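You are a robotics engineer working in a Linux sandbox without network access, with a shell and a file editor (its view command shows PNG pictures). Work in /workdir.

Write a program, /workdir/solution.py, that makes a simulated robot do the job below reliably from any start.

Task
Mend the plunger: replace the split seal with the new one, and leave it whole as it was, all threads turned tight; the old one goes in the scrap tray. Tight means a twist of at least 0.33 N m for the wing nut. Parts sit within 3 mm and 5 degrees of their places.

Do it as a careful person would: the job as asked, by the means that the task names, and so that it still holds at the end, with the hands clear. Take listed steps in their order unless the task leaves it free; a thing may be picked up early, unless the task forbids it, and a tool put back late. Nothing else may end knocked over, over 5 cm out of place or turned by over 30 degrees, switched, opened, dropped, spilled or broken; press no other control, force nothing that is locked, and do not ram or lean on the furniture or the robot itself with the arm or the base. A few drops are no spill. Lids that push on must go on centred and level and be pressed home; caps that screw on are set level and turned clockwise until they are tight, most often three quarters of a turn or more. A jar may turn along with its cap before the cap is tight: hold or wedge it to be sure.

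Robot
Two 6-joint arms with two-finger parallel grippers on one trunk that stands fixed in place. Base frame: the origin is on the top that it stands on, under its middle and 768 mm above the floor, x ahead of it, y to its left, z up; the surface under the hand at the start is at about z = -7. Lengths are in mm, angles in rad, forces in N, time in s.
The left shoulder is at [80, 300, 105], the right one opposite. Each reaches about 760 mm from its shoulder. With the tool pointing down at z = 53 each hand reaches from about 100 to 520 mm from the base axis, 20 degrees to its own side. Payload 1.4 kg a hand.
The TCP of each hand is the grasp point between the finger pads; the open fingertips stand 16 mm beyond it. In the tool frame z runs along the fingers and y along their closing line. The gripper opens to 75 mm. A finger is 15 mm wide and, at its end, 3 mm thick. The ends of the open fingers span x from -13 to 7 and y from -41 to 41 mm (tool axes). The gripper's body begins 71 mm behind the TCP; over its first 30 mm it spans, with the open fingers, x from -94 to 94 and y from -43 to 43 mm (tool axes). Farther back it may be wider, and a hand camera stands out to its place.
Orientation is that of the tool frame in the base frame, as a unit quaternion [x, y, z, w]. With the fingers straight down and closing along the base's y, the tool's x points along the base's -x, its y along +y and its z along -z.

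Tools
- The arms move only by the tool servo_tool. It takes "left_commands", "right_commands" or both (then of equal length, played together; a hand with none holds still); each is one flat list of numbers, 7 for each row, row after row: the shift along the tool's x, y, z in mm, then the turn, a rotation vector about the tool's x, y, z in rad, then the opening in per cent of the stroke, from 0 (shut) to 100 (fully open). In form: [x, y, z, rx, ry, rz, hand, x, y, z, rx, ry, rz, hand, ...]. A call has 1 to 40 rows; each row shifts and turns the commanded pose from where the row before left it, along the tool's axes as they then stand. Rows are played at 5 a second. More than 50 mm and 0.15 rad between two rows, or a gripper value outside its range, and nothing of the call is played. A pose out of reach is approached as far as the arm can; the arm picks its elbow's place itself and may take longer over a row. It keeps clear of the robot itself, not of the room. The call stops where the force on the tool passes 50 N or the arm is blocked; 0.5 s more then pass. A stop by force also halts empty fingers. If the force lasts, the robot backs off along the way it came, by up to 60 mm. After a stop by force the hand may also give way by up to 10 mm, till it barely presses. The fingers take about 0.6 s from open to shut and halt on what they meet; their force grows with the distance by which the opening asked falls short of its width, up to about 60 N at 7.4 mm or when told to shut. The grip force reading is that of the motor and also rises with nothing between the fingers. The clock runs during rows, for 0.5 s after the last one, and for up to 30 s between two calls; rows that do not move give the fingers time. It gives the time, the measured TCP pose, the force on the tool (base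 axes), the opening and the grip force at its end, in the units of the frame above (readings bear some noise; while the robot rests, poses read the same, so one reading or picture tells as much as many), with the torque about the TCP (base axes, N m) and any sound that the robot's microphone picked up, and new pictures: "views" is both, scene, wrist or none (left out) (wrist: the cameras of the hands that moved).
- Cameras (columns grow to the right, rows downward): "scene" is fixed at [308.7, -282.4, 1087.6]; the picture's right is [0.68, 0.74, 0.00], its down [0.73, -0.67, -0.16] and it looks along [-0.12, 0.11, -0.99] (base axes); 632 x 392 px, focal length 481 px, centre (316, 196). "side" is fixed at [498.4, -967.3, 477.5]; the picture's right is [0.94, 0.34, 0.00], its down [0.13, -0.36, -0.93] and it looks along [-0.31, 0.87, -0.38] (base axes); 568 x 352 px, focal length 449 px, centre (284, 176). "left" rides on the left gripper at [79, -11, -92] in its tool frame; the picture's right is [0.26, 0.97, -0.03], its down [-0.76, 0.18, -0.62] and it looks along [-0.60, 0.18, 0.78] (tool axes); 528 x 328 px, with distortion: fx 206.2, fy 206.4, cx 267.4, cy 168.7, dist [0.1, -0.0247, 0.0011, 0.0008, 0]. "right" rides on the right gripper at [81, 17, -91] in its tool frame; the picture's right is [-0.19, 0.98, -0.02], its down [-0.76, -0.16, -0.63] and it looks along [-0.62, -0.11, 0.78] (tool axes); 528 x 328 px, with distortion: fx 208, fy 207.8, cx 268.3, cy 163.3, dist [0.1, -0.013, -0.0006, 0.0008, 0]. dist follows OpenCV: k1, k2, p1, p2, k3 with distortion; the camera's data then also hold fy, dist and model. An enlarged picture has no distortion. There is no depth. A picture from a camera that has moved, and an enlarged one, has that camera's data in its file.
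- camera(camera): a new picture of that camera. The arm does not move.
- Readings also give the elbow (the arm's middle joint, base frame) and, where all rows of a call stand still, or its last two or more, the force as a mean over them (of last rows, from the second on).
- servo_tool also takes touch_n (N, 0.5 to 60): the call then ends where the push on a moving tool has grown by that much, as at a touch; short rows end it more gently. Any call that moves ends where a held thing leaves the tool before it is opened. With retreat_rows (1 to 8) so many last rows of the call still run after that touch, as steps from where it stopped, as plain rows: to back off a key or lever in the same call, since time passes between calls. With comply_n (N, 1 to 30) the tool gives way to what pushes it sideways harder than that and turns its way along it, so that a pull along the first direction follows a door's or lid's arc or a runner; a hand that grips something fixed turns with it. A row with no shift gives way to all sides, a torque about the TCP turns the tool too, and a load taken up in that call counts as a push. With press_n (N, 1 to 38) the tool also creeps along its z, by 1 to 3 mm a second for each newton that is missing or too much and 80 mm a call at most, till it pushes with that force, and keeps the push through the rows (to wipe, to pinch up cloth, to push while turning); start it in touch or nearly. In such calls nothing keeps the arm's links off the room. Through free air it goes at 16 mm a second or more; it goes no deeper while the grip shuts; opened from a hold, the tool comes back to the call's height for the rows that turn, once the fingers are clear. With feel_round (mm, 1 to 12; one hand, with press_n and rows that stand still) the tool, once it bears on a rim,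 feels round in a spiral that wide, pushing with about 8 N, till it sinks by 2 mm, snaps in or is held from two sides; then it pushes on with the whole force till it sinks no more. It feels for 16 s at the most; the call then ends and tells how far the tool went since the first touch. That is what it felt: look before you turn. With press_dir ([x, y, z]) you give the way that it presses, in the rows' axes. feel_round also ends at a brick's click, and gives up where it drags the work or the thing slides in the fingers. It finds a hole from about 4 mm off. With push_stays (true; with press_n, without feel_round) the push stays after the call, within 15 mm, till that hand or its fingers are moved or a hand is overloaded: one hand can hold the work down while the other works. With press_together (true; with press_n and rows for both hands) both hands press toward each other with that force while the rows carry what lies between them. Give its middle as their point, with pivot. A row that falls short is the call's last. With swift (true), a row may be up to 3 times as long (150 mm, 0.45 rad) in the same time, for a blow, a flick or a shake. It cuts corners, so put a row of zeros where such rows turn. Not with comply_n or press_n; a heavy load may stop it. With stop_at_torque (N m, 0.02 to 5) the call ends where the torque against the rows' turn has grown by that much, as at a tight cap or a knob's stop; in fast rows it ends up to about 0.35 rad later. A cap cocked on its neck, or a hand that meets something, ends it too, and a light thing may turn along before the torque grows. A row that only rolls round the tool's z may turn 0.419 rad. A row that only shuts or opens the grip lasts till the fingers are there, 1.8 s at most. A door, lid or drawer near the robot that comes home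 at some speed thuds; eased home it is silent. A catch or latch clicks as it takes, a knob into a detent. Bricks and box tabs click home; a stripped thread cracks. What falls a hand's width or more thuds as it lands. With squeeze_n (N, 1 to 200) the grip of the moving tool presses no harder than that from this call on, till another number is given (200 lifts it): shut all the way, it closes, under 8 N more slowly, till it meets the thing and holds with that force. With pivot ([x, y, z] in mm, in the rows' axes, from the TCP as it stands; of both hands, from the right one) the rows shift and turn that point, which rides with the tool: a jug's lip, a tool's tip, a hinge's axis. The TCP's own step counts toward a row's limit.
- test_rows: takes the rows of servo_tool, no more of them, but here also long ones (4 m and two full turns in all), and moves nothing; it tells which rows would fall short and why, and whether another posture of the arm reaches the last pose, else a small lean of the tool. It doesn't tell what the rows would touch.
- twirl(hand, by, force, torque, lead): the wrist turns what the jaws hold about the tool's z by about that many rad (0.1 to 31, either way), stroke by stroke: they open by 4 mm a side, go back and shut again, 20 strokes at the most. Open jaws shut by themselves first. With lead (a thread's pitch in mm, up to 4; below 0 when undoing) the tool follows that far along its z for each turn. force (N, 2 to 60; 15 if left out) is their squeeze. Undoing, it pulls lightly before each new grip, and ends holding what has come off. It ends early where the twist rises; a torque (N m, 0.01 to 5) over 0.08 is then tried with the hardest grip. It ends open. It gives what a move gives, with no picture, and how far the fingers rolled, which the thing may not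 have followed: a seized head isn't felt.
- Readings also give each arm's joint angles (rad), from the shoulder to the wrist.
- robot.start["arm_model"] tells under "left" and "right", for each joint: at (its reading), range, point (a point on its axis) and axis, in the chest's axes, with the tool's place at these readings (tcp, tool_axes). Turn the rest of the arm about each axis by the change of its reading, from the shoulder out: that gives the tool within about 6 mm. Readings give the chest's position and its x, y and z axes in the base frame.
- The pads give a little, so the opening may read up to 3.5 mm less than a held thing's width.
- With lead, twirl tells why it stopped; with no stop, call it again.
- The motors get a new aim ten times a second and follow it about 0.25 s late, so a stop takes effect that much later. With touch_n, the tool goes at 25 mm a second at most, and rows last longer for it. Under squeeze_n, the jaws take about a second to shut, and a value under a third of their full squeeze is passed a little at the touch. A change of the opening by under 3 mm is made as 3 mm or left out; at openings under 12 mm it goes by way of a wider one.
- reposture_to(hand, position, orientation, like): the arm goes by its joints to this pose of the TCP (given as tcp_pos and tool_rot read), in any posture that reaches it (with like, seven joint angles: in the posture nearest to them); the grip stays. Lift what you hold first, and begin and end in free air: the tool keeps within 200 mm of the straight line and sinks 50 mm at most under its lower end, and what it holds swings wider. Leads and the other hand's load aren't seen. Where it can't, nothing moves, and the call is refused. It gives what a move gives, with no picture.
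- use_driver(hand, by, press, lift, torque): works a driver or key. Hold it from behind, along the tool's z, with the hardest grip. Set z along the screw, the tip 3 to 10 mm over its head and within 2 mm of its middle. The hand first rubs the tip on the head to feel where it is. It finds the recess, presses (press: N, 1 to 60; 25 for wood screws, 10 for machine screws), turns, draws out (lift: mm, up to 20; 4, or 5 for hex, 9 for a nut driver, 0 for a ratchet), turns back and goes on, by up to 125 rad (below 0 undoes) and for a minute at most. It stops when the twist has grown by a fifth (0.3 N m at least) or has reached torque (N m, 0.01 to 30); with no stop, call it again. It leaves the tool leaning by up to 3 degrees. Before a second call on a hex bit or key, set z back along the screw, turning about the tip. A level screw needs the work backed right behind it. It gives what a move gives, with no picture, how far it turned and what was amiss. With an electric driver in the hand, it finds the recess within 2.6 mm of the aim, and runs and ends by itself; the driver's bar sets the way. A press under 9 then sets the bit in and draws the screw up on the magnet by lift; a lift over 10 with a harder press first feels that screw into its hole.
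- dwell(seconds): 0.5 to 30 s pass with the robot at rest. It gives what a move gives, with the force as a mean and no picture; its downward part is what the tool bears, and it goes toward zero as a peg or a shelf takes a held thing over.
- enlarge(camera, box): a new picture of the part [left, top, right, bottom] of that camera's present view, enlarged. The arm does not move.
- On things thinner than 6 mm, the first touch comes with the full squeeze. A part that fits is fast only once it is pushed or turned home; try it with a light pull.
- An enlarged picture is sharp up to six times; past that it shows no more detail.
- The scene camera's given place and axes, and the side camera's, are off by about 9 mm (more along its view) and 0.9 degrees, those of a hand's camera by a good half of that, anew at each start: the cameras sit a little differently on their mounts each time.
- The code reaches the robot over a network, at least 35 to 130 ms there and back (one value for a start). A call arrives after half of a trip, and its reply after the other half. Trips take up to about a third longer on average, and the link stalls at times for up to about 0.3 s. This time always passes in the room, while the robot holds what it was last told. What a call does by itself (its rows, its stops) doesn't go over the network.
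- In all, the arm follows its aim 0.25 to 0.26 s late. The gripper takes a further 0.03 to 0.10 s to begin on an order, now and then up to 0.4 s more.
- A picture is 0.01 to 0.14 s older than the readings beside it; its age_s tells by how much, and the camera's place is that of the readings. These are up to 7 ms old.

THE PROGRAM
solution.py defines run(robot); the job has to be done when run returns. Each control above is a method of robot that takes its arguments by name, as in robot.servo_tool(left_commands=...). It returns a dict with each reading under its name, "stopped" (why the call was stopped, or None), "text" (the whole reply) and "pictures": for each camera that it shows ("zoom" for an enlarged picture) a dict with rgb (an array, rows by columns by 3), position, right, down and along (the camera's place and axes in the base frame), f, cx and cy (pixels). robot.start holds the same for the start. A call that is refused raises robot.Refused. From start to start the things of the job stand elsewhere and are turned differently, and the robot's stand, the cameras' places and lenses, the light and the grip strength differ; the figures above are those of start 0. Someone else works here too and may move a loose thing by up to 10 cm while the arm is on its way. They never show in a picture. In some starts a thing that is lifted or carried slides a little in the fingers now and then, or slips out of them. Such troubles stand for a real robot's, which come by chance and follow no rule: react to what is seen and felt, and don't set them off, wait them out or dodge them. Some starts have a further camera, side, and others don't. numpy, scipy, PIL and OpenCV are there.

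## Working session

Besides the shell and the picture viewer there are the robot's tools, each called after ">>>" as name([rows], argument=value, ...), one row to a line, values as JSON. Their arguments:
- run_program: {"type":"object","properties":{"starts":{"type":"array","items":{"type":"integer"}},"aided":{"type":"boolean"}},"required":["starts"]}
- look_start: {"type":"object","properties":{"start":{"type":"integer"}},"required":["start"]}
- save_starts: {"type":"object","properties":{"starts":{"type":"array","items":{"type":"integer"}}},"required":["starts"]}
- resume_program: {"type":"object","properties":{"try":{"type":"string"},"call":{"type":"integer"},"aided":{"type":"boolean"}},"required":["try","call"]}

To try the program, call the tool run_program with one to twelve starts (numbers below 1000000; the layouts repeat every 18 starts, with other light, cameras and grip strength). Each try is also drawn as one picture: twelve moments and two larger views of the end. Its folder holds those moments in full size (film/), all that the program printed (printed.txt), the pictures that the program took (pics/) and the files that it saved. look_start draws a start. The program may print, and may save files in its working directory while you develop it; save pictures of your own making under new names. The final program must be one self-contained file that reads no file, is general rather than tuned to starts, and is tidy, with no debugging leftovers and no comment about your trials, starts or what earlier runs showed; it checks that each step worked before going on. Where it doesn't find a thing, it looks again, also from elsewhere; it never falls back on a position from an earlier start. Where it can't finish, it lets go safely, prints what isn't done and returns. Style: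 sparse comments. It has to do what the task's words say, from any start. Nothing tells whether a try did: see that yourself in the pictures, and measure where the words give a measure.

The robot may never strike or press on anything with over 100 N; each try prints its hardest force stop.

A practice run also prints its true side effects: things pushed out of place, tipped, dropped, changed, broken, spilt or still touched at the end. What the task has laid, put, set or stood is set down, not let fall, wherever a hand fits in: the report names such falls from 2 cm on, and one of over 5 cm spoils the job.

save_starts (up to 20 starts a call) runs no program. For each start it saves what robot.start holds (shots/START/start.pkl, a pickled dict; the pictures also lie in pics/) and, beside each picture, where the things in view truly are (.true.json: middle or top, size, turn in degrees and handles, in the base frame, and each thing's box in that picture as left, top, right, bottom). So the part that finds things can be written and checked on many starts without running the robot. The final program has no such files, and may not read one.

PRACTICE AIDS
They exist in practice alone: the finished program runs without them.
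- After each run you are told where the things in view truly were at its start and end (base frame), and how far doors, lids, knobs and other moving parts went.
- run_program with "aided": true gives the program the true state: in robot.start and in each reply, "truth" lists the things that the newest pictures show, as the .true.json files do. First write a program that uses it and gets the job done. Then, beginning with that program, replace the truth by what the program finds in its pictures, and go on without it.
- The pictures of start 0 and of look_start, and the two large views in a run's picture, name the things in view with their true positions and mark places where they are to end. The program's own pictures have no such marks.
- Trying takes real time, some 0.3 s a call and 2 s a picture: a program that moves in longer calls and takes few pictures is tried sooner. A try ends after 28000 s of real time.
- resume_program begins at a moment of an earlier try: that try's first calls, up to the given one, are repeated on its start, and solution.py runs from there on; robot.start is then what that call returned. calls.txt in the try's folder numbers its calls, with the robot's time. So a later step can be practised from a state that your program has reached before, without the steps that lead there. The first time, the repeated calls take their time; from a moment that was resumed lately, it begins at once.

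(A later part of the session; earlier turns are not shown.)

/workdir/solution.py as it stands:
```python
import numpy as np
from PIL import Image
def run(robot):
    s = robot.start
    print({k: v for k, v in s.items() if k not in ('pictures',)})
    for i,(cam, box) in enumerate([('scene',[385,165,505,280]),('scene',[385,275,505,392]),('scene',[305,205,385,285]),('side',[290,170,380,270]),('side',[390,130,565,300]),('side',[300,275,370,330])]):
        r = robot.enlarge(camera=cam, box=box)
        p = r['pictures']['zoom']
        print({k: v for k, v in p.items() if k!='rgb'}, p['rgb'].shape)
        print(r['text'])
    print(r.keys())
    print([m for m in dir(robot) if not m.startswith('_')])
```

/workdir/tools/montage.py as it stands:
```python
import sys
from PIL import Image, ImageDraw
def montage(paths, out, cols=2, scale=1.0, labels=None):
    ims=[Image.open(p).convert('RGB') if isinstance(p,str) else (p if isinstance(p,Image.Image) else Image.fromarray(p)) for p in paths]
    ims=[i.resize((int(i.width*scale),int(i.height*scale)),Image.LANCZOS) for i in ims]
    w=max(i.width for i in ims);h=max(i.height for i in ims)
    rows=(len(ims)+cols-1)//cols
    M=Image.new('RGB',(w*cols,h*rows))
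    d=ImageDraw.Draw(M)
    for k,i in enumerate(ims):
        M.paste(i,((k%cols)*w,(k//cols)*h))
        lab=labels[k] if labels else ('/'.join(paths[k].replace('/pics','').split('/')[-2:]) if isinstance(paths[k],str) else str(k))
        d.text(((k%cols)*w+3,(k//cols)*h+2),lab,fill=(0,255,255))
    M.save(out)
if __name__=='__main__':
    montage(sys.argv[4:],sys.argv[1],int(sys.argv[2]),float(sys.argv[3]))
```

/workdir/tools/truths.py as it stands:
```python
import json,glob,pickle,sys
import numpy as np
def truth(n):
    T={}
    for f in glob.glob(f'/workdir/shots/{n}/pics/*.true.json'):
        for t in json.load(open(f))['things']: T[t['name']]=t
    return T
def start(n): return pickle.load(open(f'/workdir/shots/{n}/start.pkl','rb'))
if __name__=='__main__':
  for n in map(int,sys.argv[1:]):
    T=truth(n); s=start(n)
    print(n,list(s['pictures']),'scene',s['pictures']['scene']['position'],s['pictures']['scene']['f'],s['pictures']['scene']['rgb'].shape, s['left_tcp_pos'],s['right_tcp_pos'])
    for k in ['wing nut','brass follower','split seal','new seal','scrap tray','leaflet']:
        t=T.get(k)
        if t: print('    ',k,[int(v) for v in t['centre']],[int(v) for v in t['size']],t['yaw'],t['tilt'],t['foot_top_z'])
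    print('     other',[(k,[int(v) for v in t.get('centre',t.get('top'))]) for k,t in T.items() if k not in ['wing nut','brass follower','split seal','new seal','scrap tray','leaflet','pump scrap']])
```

View /workdir/view/a.png

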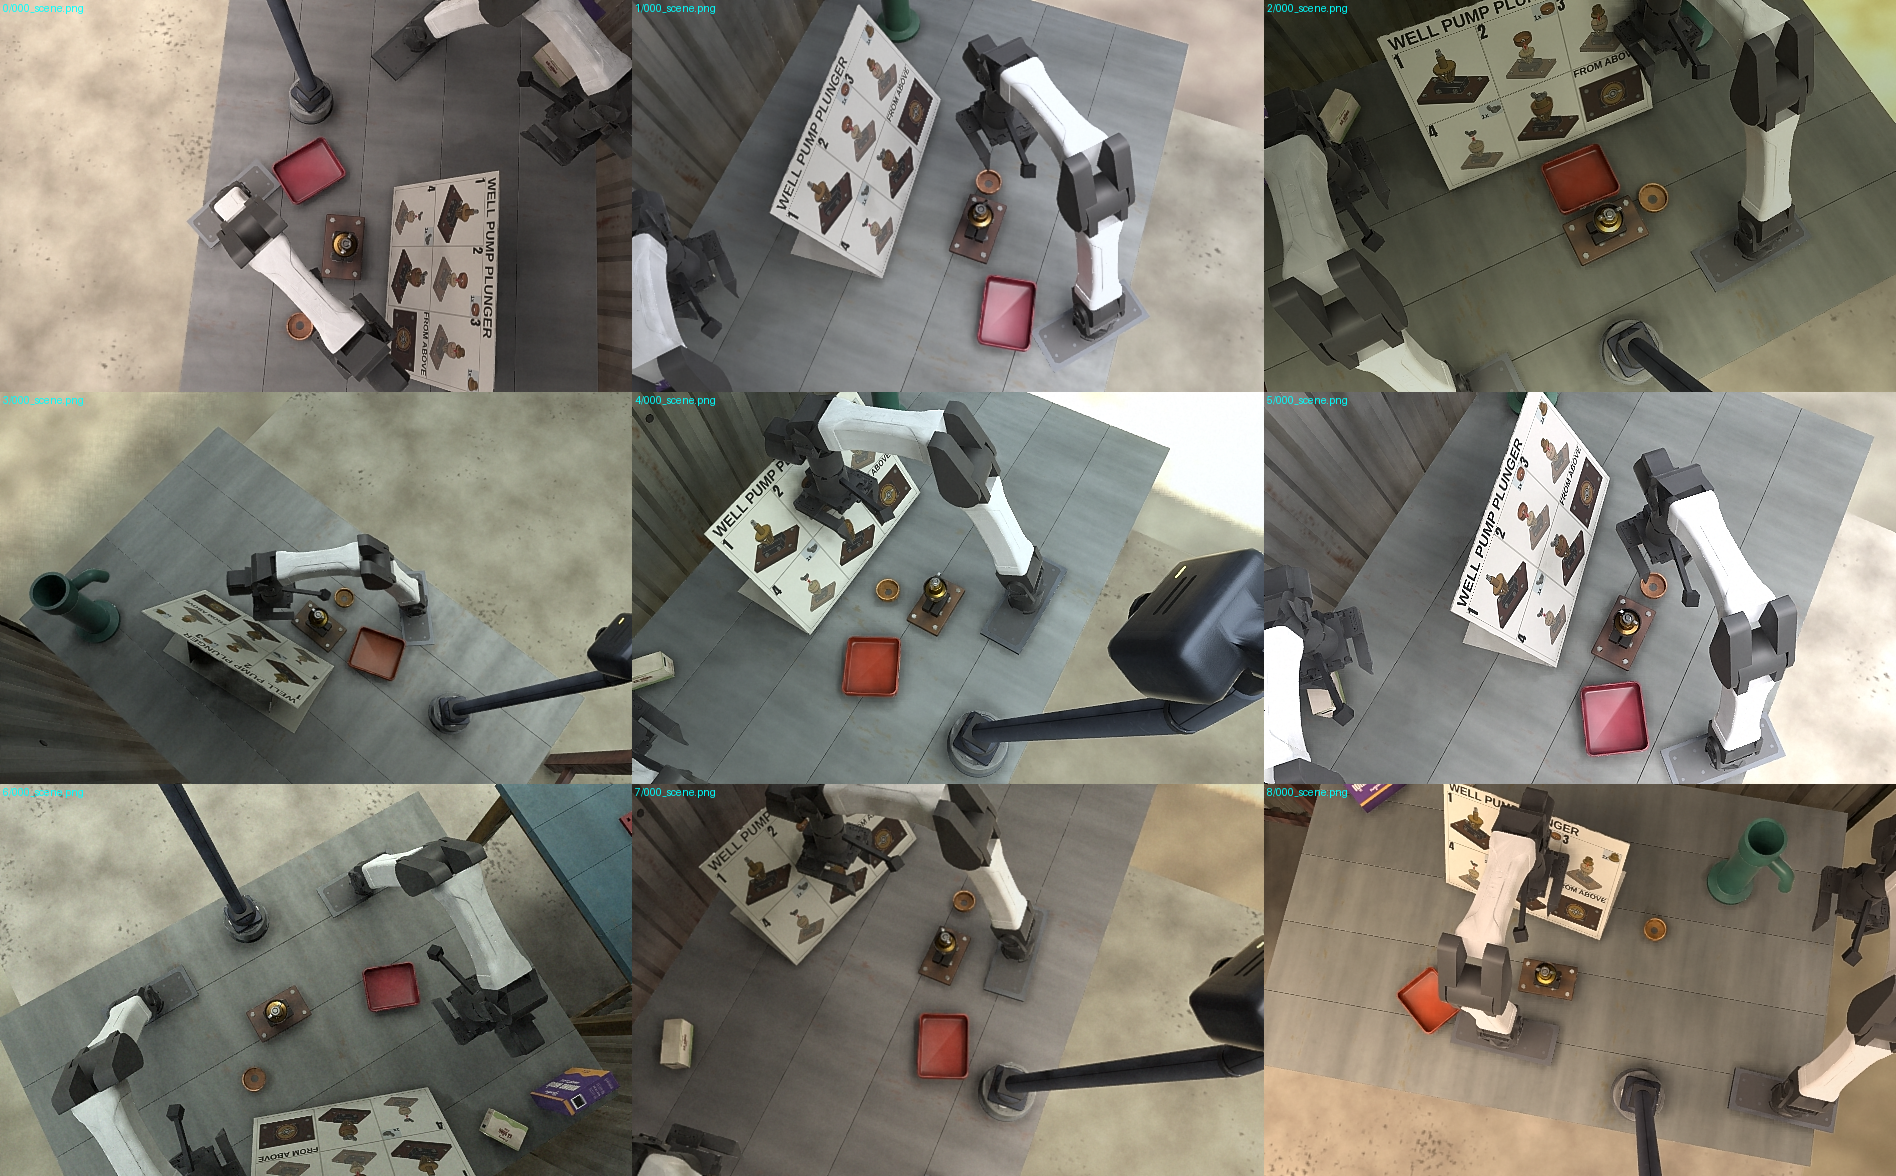

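View /workdir/view/b.png

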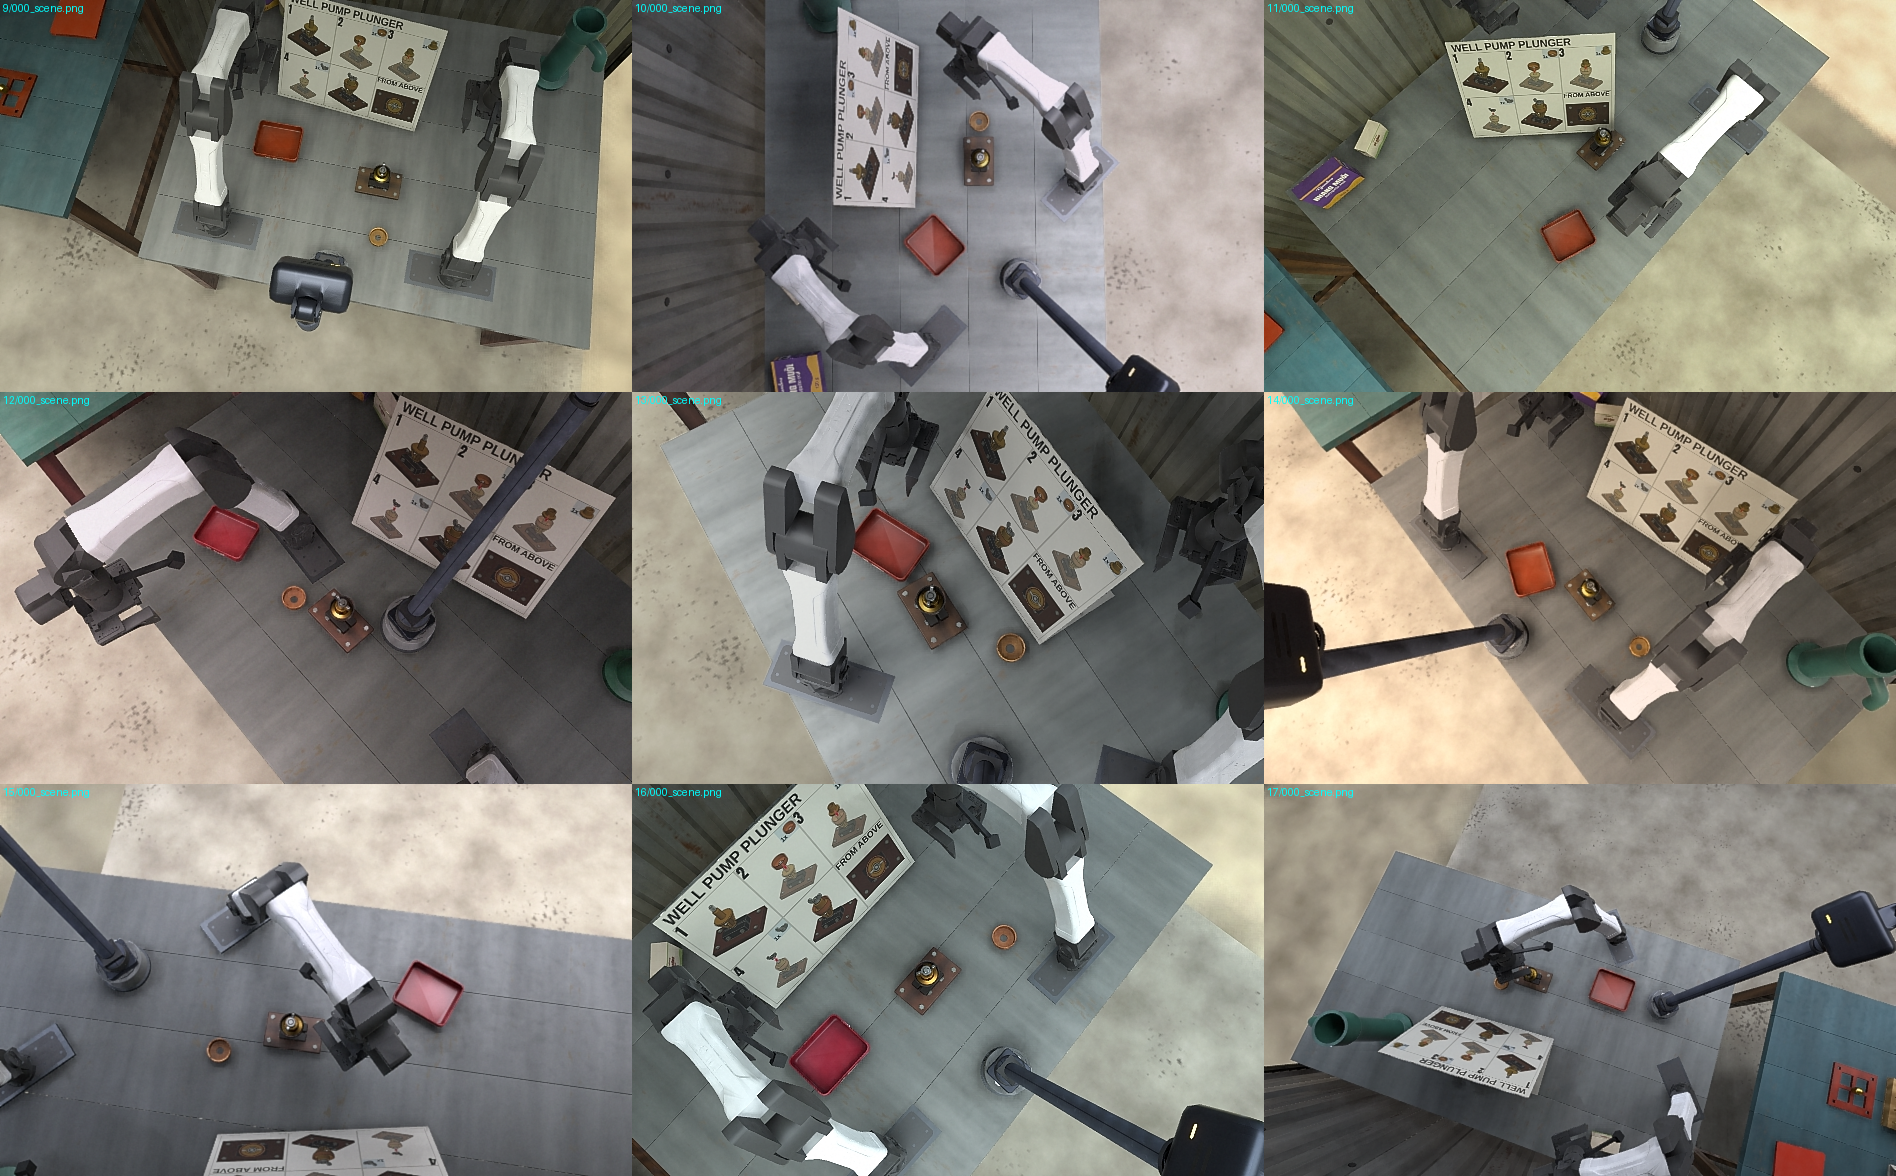

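>>> save_starts(starts=[18,19,20,21,22,23,24,25,26,27,28,29,30,31,32,33,34,35])

```text
shots/18: start.pkl, pics/000_scene.true.json, pics/000_right.true.json, pics/000_left.true.json, pics/000_side.true.json
shots/19: start.pkl, pics/000_scene.true.json, pics/000_right.true.json, pics/000_left.true.json, pics/000_side.true.json
shots/20: start.pkl, pics/000_scene.true.json, pics/000_right.true.json, pics/000_left.true.json, pics/000_side.true.json
shots/21: start.pkl, pics/000_scene.true.json, pics/000_right.true.json, pics/000_left.true.json, pics/000_side.true.json
shots/22: start.pkl, pics/000_scene.true.json, pics/000_right.true.json, pics/000_left.true.json, pics/000_side.true.json
shots/23: start.pkl, pics/000_scene.true.json, pics/000_right.true.json, pics/000_left.true.json, pics/000_side.true.json
shots/24: start.pkl, pics/000_scene.true.json, pics/000_right.true.json, pics/000_left.true.json, pics/000_side.true.json
shots/25: start.pkl, pics/000_scene.true.json, pics/000_right.true.json, pics/000_left.true.json, pics/000_side.true.json
shots/26: start.pkl, pics/000_scene.true.json, pics/000_right.true.json, pics/000_left.true.json, pics/000_side.true.json
shots/27: start.pkl, pics/000_scene.true.json, pics/000_right.true.json, pics/000_left.true.json, pics/000_side.true.json
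shots/28: start.pkl, pics/000_scene.true.json, pics/000_right.true.json, pics/000_left.true.json, pics/000_side.true.json
shots/29: start.pkl, pics/000_scene.true.json, pics/000_right.true.json, pics/000_left.true.json, pics/000_side.true.json
shots/30: start.pkl, pics/000_scene.true.json, pics/000_right.true.json, pics/000_left.true.json, pics/000_side.true.json
shots/31: start.pkl, pics/000_scene.true.json, pics/000_right.true.json, pics/000_left.true.json, pics/000_side.true.json
shots/32: start.pkl, pics/000_scene.true.json, pics/000_right.true.json, pics/000_left.true.json, pics/000_side.true.json
shots/33: start.pkl, pics/000_scene.true.json, pics/000_right.true.json, pics/000_left.true.json, pics/000_side.true.json
shots/34: start.pkl, pics/000_scene.true.json, pics/000_right.true.json, pics/000_left.true.json, pics/000_side.true.json
shots/35: start.pkl, pics/000_scene.true.json, pics/000_right.true.json, pics/000_left.true.json, pics/000_side.true.json
```

```bash
cd /workdir && python3 tools/truths.py $(seq 18 35) | grep -v -e follower -e split -e other | cut -c1-170; python3 tools/montage.py view/a.png 3 1.0 shots/{1,4,8,11,12,13,17,2,7}/pics/000_side.png
```

```text
18 ['scene', 'right', 'left', 'side'] scene [  38.    91.2 1029.2] 538.5 (392, 632, 3) [396.9, 296.9, 114.3] [396.2, -296.5, 121.7]
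     wing nut [306, -184, 109] [46, 20, 21] 113.0 0 [99.0, 119.0]
     new seal [366, -375, 2] [59, 57, 18] -122.0 0 [-7.0, 11.0]
     scrap tray [123, -121, 5] [143, 111, 25] -102.0 0 [-7.0, 18.0]
     leaflet [497, -87, 115] [410, 200, 245] -48.0 0 [-7.0, 238.0]
19 ['scene', 'right', 'left', 'side'] scene [  47.1   -3.6 1426.8] 538.5 (392, 632, 3) [398.0, 296.3, 112.7] [397.5, -297.1, 120.4]
     wing nut [330, -204, 112] [42, 19, 20] -64.0 0 [102.0, 122.0]
     new seal [407, -273, 7] [54, 53, 17] 110.0 0 [-2.0, 15.0]
     scrap tray [152, -166, 11] [133, 99, 26] -38.0 0 [-2.0, 24.0]
     leaflet [553, -62, 131] [431, 196, 266] -44.0 0 [-2.0, 264.0]
20 ['scene', 'right', 'left', 'side'] scene [ -56.3 -138.   967.1] 531.3 (392, 632, 3) [399.0, 296.6, 118.2] [397.8, -296.6, 119.7]
     wing nut [212, -70, 99] [45, 20, 19] -93.0 0 [89.0, 108.0]
     new seal [223, -180, 4] [57, 56, 16] -10.0 0 [-3.0, 12.0]
     scrap tray [321, -75, 8] [125, 109, 23] -95.0 0 [-3.0, 20.0]
     leaflet [512, -70, 133] [438, 211, 272] -94.0 0 [-3.0, 269.0]
21 ['scene', 'right', 'left', 'side'] scene [ 485.3  -73.2 1129.6] 538.5 (392, 632, 3) [307.3, 297.2, 118.1] [396.8, -296.6, 121.3]
     wing nut [333, -260, 123] [44, 19, 23] -43.0 0 [111.0, 134.0]
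     new seal [255, -337, 4] [56, 54, 20] -86.0 0 [-6.0, 14.0]
     scrap tray [179, -171, 8] [134, 118, 27] -23.0 0 [-6.0, 21.0]
     leaflet [536, -181, 130] [433, 209, 272] -35.0 0 [-6.0, 266.0]
22 ['scene', 'right', 'left', 'side'] scene [ -37.9  -24.3 1024.8] 538.5 (392, 632, 3) [395.6, 296.7, 119.9] [386.2, -220.7, 124.6]
     wing nut [207, -196, 99] [37, 16, 19] -88.0 0 [89.0, 109.0]
     new seal [307, -172, 2] [47, 46, 16] -49.0 0 [-6.0, 10.0]
     scrap tray [242, -22, 5] [112, 101, 23] -61.0 0 [-6.0, 17.0]
     leaflet [474, -218, 119] [403, 187, 251] -89.0 0 [-6.0, 244.0]
23 ['scene', 'right', 'left', 'side'] scene [ 248.2 -141.  1090.1] 462.4 (392, 632, 3) [396.2, 297.0, 116.9] [397.2, -296.6, 124.4]
     wing nut [337, -205, 107] [43, 19, 21] 31.0 0 [97.0, 117.0]
     new seal [408, -297, 1] [55, 53, 18] 65.0 0 [-8.0, 10.0]
     scrap tray [185, -127, 7] [129, 117, 30] -13.0 0 [-8.0, 23.0]
     leaflet [550, -96, 132] [436, 195, 279] -34.0 0 [-8.0, 271.0]
24 ['scene', 'right', 'left', 'side'] scene [ 11.4  45.7 962. ] 499.9 (392, 632, 3) [395.8, 296.3, 113.5] [397.5, -297.4, 119.8]
     wing nut [239, -45, 100] [43, 19, 19] -68.0 0 [90.0, 109.0]
     new seal [341, -170, 2] [55, 53, 16] 161.0 0 [-6.0, 10.0]
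     scrap tray [320, 218, 6] [124, 104, 24] -112.0 0 [-6.0, 18.0]
     leaflet [584, -58, 117] [411, 199, 245] -111.0 0 [-6.0, 240.0]
25 ['scene', 'right', 'left', 'side'] scene [ -31.3 -253.1 1035.5] 485.2 (392, 632, 3) [396.3, 296.5, 120.0] [398.0, -296.8, 124.5]
     wing nut [201, -237, 90] [38, 17, 17] 130.0 0 [81.0, 98.0]
     new seal [200, -369, 0] [48, 47, 15] 62.0 0 [-8.0, 7.0]
     scrap tray [143, -47, 4] [129, 99, 24] -74.0 0 [-8.0, 17.0]
     leaflet [515, -340, 108] [399, 199, 231] -110.0 0 [-8.0, 223.0]
26 ['scene', 'right', 'left', 'side'] scene [  19.1   96.  1128.8] 494.7 (392, 632, 3) [306.1, 296.8, 124.9] [397.7, -297.0, 120.1]
     wing nut [194, 238, 93] [38, 17, 18] -89.0 0 [84.0, 102.0]
     new seal [353, 37, -1] [48, 47, 16] 58.0 0 [-8.0, 7.0]
     scrap tray [92, 470, 2] [115, 98, 22] -126.0 0 [-8.0, 13.0]
     leaflet [412, 318, 107] [365, 167, 231] -98.0 0 [-8.0, 222.0]
27 ['scene', 'right', 'left', 'side'] scene [-131.2  -63.4  989.1] 431.0 (392, 632, 3) [398.2, 296.9, 112.5] [397.4, -297.0, 120.5]
     wing nut [256, -82, 104] [36, 16, 19] 1.0 0 [95.0, 114.0]
     new seal [113, -106, 8] [46, 45, 16] 170.0 0 [0.0, 16.0]
     scrap tray [312, 199, 12] [120, 97, 24] -89.0 0 [0.0, 24.0]
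     leaflet [519, 37, 138] [385, 169, 277] -95.0 0 [0.0, 277.0]
28 ['scene', 'right', 'left', 'side'] scene [ 78.   22.8 995.9] 506.6 (392, 632, 3) [396.8, 296.2, 113.0] [398.2, -296.9, 119.8]
     wing nut [294, -154, 102] [42, 18, 19] 113.0 0 [92.0, 111.0]
     new seal [366, -232, 4] [53, 51, 16] 133.0 0 [-4.0, 12.0]
     scrap tray [226, 89, 9] [132, 114, 25] -3.0 0 [-4.0, 21.0]
     leaflet [555, -41, 129] [437, 203, 266] -48.0 0 [-4.0, 262.0]
29 ['scene', 'right', 'left', 'side'] scene [ 347.6   62.1 1025.7] 366.8 (392, 632, 3) [398.4, 296.5, 114.2] [496.6, -296.8, 169.4]
     wing nut [363, 106, 94] [38, 17, 17] 88.0 0 [85.0, 103.0]
     new seal [300, -3, 5] [48, 47, 15] 62.0 0 [-2.0, 13.0]
     scrap tray [597, 210, 10] [114, 99, 24] 162.0 0 [-2.0, 21.0]
     leaflet [478, -142, 112] [375, 170, 229] 77.0 0 [-2.0, 227.0]
30 ['scene', 'right', 'left', 'side'] scene [ 372.8   53.3 1079.1] 394.2 (392, 632, 3) [397.2, 296.7, 107.1] [397.2, -297.1, 120.5]
     wing nut [103, -88, 101] [39, 17, 19] 96.0 0 [92.0, 110.0]
     new seal [153, -182, 7] [49, 48, 16] -8.0 0 [-1.0, 15.0]
     scrap tray [186, -391, 10] [118, 95, 22] 118.0 0 [-1.0, 21.0]
31 ['scene', 'right', 'left', 'side'] scene [207.  -79.8 985.5] 390.6 (392, 632, 3) [397.6, 297.0, 126.9] [389.0, -220.8, 127.4]
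     wing nut [235, 165, 101] [40, 18, 18] 7.0 0 [92.0, 110.0]
     new seal [212, 9, 7] [51, 50, 15] -5.0 0 [0.0, 15.0]
     scrap tray [329, 282, 11] [131, 96, 23] -106.0 0 [0.0, 22.0]
     leaflet [419, 50, 120] [373, 171, 241] -129.0 0 [0.0, 241.0]
32 ['scene', 'right', 'left', 'side'] scene [ 15.6 -26.8 998.3] 463.1 (392, 632, 3) [397.8, 296.7, 113.5] [397.2, -296.5, 120.3]
     wing nut [220, -67, 90] [38, 17, 17] -96.0 0 [81.0, 98.0]
     new seal [215, -244, 3] [48, 47, 15] -107.0 0 [-5.0, 10.0]
     scrap tray [158, 85, 6] [127, 104, 21] -118.0 0 [-5.0, 16.0]
     leaflet [534, -60, 116] [423, 186, 241] -80.0 0 [-5.0, 236.0]
33 ['scene', 'right', 'left', 'side'] scene [ 411.3   29.2 1137.1] 471.7 (392, 632, 3) [398.3, 296.7, 117.7] [396.3, -296.8, 123.3]
     wing nut [347, 213, 106] [39, 17, 21] -57.0 0 [96.0, 117.0]
     new seal [282, 64, 0] [50, 49, 18] -24.0 0 [-9.0, 8.0]
     scrap tray [456, 494, 5] [125, 106, 30] -158.0 0 [-9.0, 20.0]
     leaflet [625, 84, 125] [431, 194, 268] -125.0 0 [-9.0, 259.0]
34 ['scene', 'right', 'left', 'side'] scene [  58.1 -237.6  993.4] 400.9 (392, 632, 3) [398.1, 296.3, 111.9] [397.5, -296.9, 118.3]
     wing nut [265, -31, 105] [44, 19, 20] 68.0 0 [95.0, 114.0]
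     new seal [205, -226, 6] [56, 55, 17] 170.0 0 [-3.0, 14.0]
     scrap tray [306, 236, 11] [145, 116, 27] -89.0 0 [-3.0, 24.0]
     leaflet [591, 18, 132] [474, 218, 269] -88.0 0 [-3.0, 267.0]
35 ['scene', 'right', 'left', 'side'] scene [ 321.2 -117.1 1111. ] 357.2 (392, 632, 3) [398.0, 297.0, 122.6] [399.9, -293.1, 138.2]
     wing nut [407, -257, 110] [40, 18, 20] -91.0 0 [100.0, 120.0]
     new seal [521, -282, 7] [51, 50, 17] -89.0 0 [-1.0, 16.0]
     scrap tray [151, -115, 11] [146, 122, 24] -42.0 0 [-1.0, 23.0]
     leaflet [640, -71, 130] [426, 199, 263] -37.0 0 [-1.0, 262.0]
```

View /workdir/view/a.png

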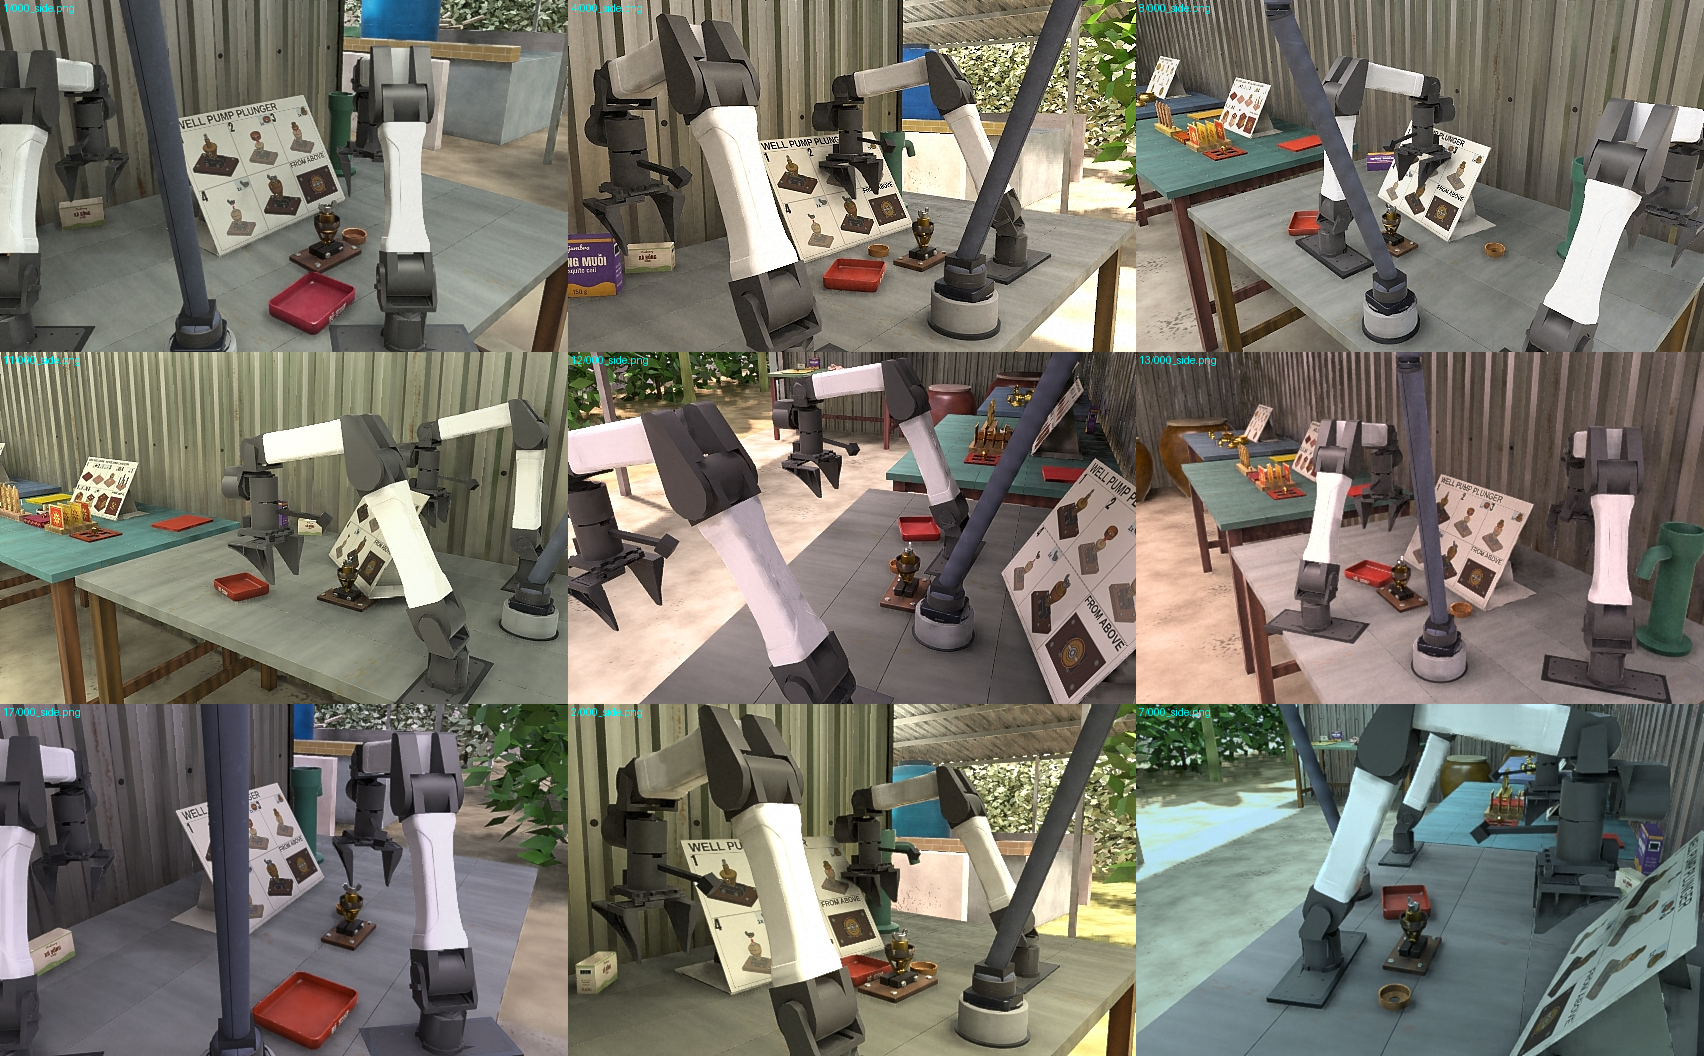

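```bash
cd /workdir && mkdir -p exp
cat > exp/base.py <<'EOF'
import numpy as np, pickle, time
from scipy.spatial.transform import Rotation as Rot
np.set_printoptions(precision=3, suppress=True, linewidth=200)
LOG=[]
def down(yaw):
    return Rot.from_euler('z', yaw).as_matrix() @ np.diag([-1.,1,-1])
class Arm:
    def __init__(s, robot, side):
        s.r=robot; s.side=side; s.take(robot.start); s.cp=s.p.copy(); s.cR=s.R.copy(); s.grip=min(100,s.w/75*100)
        s.base=np.array([60.,300 if side=='left' else -300])
    def take(s,r):
        s.last=r
        s.p=np.array(r[s.side+'_tcp_pos']); s.R=Rot.from_quat(r[s.side+'_tool_rot']).as_matrix()
        s.q=np.array(r[s.side+'_joint angles']); s.w=r[s.side+'_width']; s.F=np.array(r[s.side+'_wrist_force']); s.T=np.array(r[s.side+'_torque'])
    def play(s,rows,tag='',**kw):
        r=s.r.servo_tool(**{s.side+'_commands':[float(v) for row in rows for v in row]},**kw)
        s.take(r); s.show(tag); LOG.append((tag,s.cp.copy(),s.cR.copy(),r))
        return r
    def show(s,tag):
        r=s.last
        print(f"{tag:10s} t={r['time_s']:.1f} p={s.p} err={s.p-s.cp} rerr={np.degrees(Rot.from_matrix(s.R@s.cR.T).as_rotvec()).round(1)} q={s.q[[0,1,3,4,5,6]]} F={s.F} T={s.T} w={s.w} g={r[s.side+'_grip_force']} {r['stopped'] or ''}")
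    def rows(s,p,R,step=25,rstep=0.12):
        n=max(1,int(np.ceil(max(np.linalg.norm(p-s.cp)/step,Rot.from_matrix(s.cR.T@R).magnitude()/rstep))))
        rv=Rot.from_matrix(s.cR.T@R).as_rotvec()/n; d=(p-s.cp)/n; rows=[]; C=s.cR
        for i in range(n):
            rows.append([*(C.T@d),*rv,s.grip]); C=C@Rot.from_rotvec(rv).as_matrix()
        return rows
    def go(s,p=None,R=None,grip=None,tag='go',step=25,rstep=0.12,hold=0,**kw):
        p=s.cp if p is None else np.array(p,float); R=s.cR if R is None else R
        if grip is not None: s.grip=grip
        rows=s.rows(p,R,step,rstep)+[[0]*6+[s.grip]]*hold
        s.cp=p; s.cR=R
        return s.play(rows,tag,**kw)
    def zoom(s,box,cam=None,tag='zoom'):
        r=s.r.enlarge(camera=cam or s.side,box=[int(v) for v in box]); LOG.append((tag,s.cp.copy(),s.cR.copy(),{**s.last,**r})); return r
def proj(pic,P):
    d=np.array(P)-pic['position']; z=d@pic['along']
    return np.array([pic['cx']+pic['f']*(d@pic['right'])/z,pic['cy']+pic['f']*(d@pic['down'])/z])
def truth(r): return {t['name']:t for t in r.get('truth',[])}
def dump(): pickle.dump(LOG,open('log.pkl','wb'))
EOF
cat > exp/e1.py <<'EOF'
def run(robot):
    T=truth(robot.start); n=np.array(T['wing nut']['centre'])
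    a=Arm(robot,'right' if n[1]<0 else 'left')
    t0=time.time()
    for i in range(3): a.go(tag='still')
    a.go(a.cp+[0,0,80],tag='up')
    for i in range(2): a.go(tag='still')
    yaw=np.arctan2(*(n[:2]-a.base)[::-1])
    a.go([n[0],n[1],200],down(yaw),tag='over',views='wrist')
    print(a.last['text'])
    a.go(grip=50,hold=3,tag='g50',views='wrist')
    a.go(grip=0,hold=3,tag='g0',views='wrist')
    a.zoom([198,120,338,206])
    a.go(grip=100,hold=3,tag='g100')
    a.go([n[0],n[1],n[2]+50],tag='near',views='both')
    a.zoom([158,20,378,156])
    for cam in ('scene','side'):
        u=proj(robot.start['pictures'][cam],n+[0,0,10]); a.zoom([u[0]-60,u[1]-40,u[0]+60,u[1]+40],cam)
    for d in ([1,0,0],[1,0,0],[1,0,0],[1,0,0],[-1,0,0],[-1,0,0],[-1,0,0],[-1,0,0],[-1,0,0],[-1,0,0],[0,1,0],[0,1,0],[0,1,0],[0,1,0],[0,-1,0],[0,-1,0],[0,-1,0],[0,-1,0],[0,0,1],[0,0,1],[0,0,1],[0,0,1],[0,0,1],[0,0,1]):
        a.go(a.cp+np.array(d)*1.5,tag=str(d).replace(' ',''))
    a.go(R=down(yaw+1.57),rstep=0.4,tag='roll+',views='wrist')
    a.go(R=down(yaw),rstep=0.4,tag='roll0',views='wrist')
    a.go(R=down(yaw-1.57),rstep=0.4,tag='roll-',views='wrist')
    print(robot.test_rows(**{a.side+'_commands':[0,0,-100,0,0,0,100]*4})['text'])
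    print(time.time()-t0)
    dump()
EOF
cat exp/base.py exp/e1.py > solution.py
```

```text
(no output)
```

>>> run_program(starts=[16], aided=true)

```text
start 16: the program ran to its end; ended at 41 s after 43 calls; force stops 0; side effects: the hand isn't clear of pump cup old; picture: runs/004_start16/film.png
truly, at the start (base frame, mm): new seal middle [205.0, -226.0, 6.0], turned 170.0 degrees; brass follower middle [265.0, -31.0, 82.0], turned -87.0 degrees; wing nut middle [265.0, -31.0, 105.0], turned 68.0 degrees; split seal middle [265.0, -31.0, 74.0], turned -87.0 degrees; pump scrap top [306.0, 236.0, 2.0], turned -89.0 degrees; scrap tray middle [306.0, 236.0, 11.0], turned -89.0 degrees; soap box middle [714.0, 347.0, 28.0], turned -41.0 degrees; leaflet middle [591.0, 18.0, 132.0], turned -88.0 degrees; pump barrel middle [690.0, -442.0, 140.0], turned 175.0 degrees; mosquito coil box middle [719.0, 523.0, 62.0], turned -46.0 degrees
truly, at the end (base frame, mm): new seal middle [205.0, -226.0, 6.0], turned 170.0 degrees; brass follower middle [265.0, -31.0, 82.0], turned -87.0 degrees; wing nut middle [265.0, -31.0, 105.0], turned 68.0 degrees; split seal middle [265.0, -31.0, 74.0], turned -87.0 degrees; pump scrap top [306.0, 236.0, 2.0], turned -89.0 degrees; scrap tray middle [306.0, 236.0, 11.0], turned -89.0 degrees; leaflet middle [591.0, 18.0, 132.0], turned -88.0 degrees; soap box middle [714.0, 347.0, 28.0], turned -41.0 degrees; mosquito coil box middle [719.0, 523.0, 62.0], turned -46.0 degrees
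rr=[  0.9   0.3 -53.9] rerr=[ 0.1 -0.5 -0.1] q=[0.934 0.435 1.389 1.312 1.576 0.016] F=[0.4 0.8 0.5] T=[ 0.03 -0.01  0.03] w=74.9 g=0.2 
[0,-1,0]   t=29.0 p=[262.3 -27.6  99.7] err=[  0.3   0.4 -55.3] rerr=[-0.2 -0.2 -0.1] q=[0.934 0.435 1.395 1.312 1.576 0.016] F=[0.1 0.7 0.2] T=[ 0.01  0.03 -0.02] w=74.9 g=0.0 
[0,-1,0]   t=29.9 p=[262.5 -28.4  99.6] err=[  0.5   1.1 -55.4] rerr=[-0.3 -0.2 -0.1] q=[0.932 0.433 1.396 1.312 1.576 0.014] F=[0.6 1.9 0.9] T=[ 0.01 -0.05  0.  ] w=74.9 g=0.1 
[0,-1,0]   t=30.8 p=[261.5 -30.9  99.2] err=[ -0.5   0.1 -55.8] rerr=[-0.5 -0.1 -0.1] q=[0.93  0.426 1.41  1.311 1.578 0.012] F=[-1.5  0.  -0.3] T=[ 0.04  0.02 -0.02] w=74.9 g=0.0 
[0,0,1]    t=31.8 p=[261.6 -31.4  99.4] err=[ -0.4  -0.4 -57.1] rerr=[-0.5 -0.1 -0.1] q=[0.929 0.426 1.408 1.312 1.578 0.01 ] F=[-3.3 -3.  -2.3] T=[-0.01 -0.04  0.  ] w=74.9 g=0.1 
[0,0,1]    t=32.7 p=[261.2 -31.2 101.1] err=[ -0.8  -0.2 -56.9] rerr=[-0.5 -0.1  0. ] q=[0.93  0.426 1.403 1.318 1.578 0.01 ] F=[ 0.4 -0.8 -0.4] T=[ 0.02 -0.04  0.02] w=74.9 g=0.0 
[0,0,1]    t=33.5 p=[261.1 -31.5 102.1] err=[ -0.9  -0.5 -57.4] rerr=[-0.5 -0.1 -0.1] q=[0.929 0.424 1.4   1.323 1.578 0.01 ] F=[ 0.2  0.4 -0.9] T=[ 0.01 -0.02 -0.01] w=74.9 g=0.0 
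[0,0,1]    t=34.4 p=[260.8 -31.7 103.2] err=[ -1.2  -0.7 -57.8] rerr=[-0.6 -0.   0. ] q=[0.93  0.424 1.398 1.326 1.578 0.01 ] F=[ 0.6  0.3 -0.3] T=[-0.02 -0.02 -0.03] w=74.9 g=0.1 
[0,0,1]    t=35.2 p=[260.8 -31.6 105.2] err=[ -1.2  -0.6 -57.3] rerr=[-0.5 -0.1  0. ] q=[0.93  0.424 1.389 1.333 1.578 0.01 ] F=[ 0.2 -0.5 -0.8] T=[ 0.   -0.01  0.01] w=74.9 g=0.0 
[0,0,1]    t=36.0 p=[261.7 -31.  107.8] err=[ -0.3   0.  -56.2] rerr=[-0.3 -0.3  0. ] q=[0.929 0.424 1.379 1.342 1.578 0.01 ] F=[ 1.   2.  -0.7] T=[ 0.03 -0.05  0.02] w=74.9 g=0.0 
roll+      t=37.5 p=[262.3 -32.  108.5] err=[  0.3  -1.  -55.5] rerr=[-0.7 -0.1 -0.2] q=[ 1.058  0.265  1.59   1.295  1.578 -1.428] F=[ 0.4  0.4 -0.6] T=[ 0.01  0.   -0.04] w=74.9 g=0.1 
roll0      t=39.0 p=[261.2 -30.4 110.1] err=[ -0.8   0.6 -53.9] rerr=[ 0.2 -0.3  0.2] q=[0.93  0.417 1.377 1.342 1.574 0.009] F=[ 0.7 -0.1 -0.2] T=[-0.02 -0.02  0.07] w=74.9 g=0.1 
roll-      t=40.4 p=[261.3 -30.  108.7] err=[ -0.7   1.  -55.3] rerr=[-0.1 -0.3  0.2] q=[0.803 0.257 1.6   1.285 1.576 1.45 ] F=[2.7 2.3 1.4] T=[-0.04  0.02  0.03] w=74.9 g=0.1 
right hand would fall short: row 1, 2, 3, 4 (row 1: joint 4 at its end (1 is at the shoulder); short by 39.0 mm and 0.0 rad; no clear posture reaches the last pose from here)
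32.405900955200195
```

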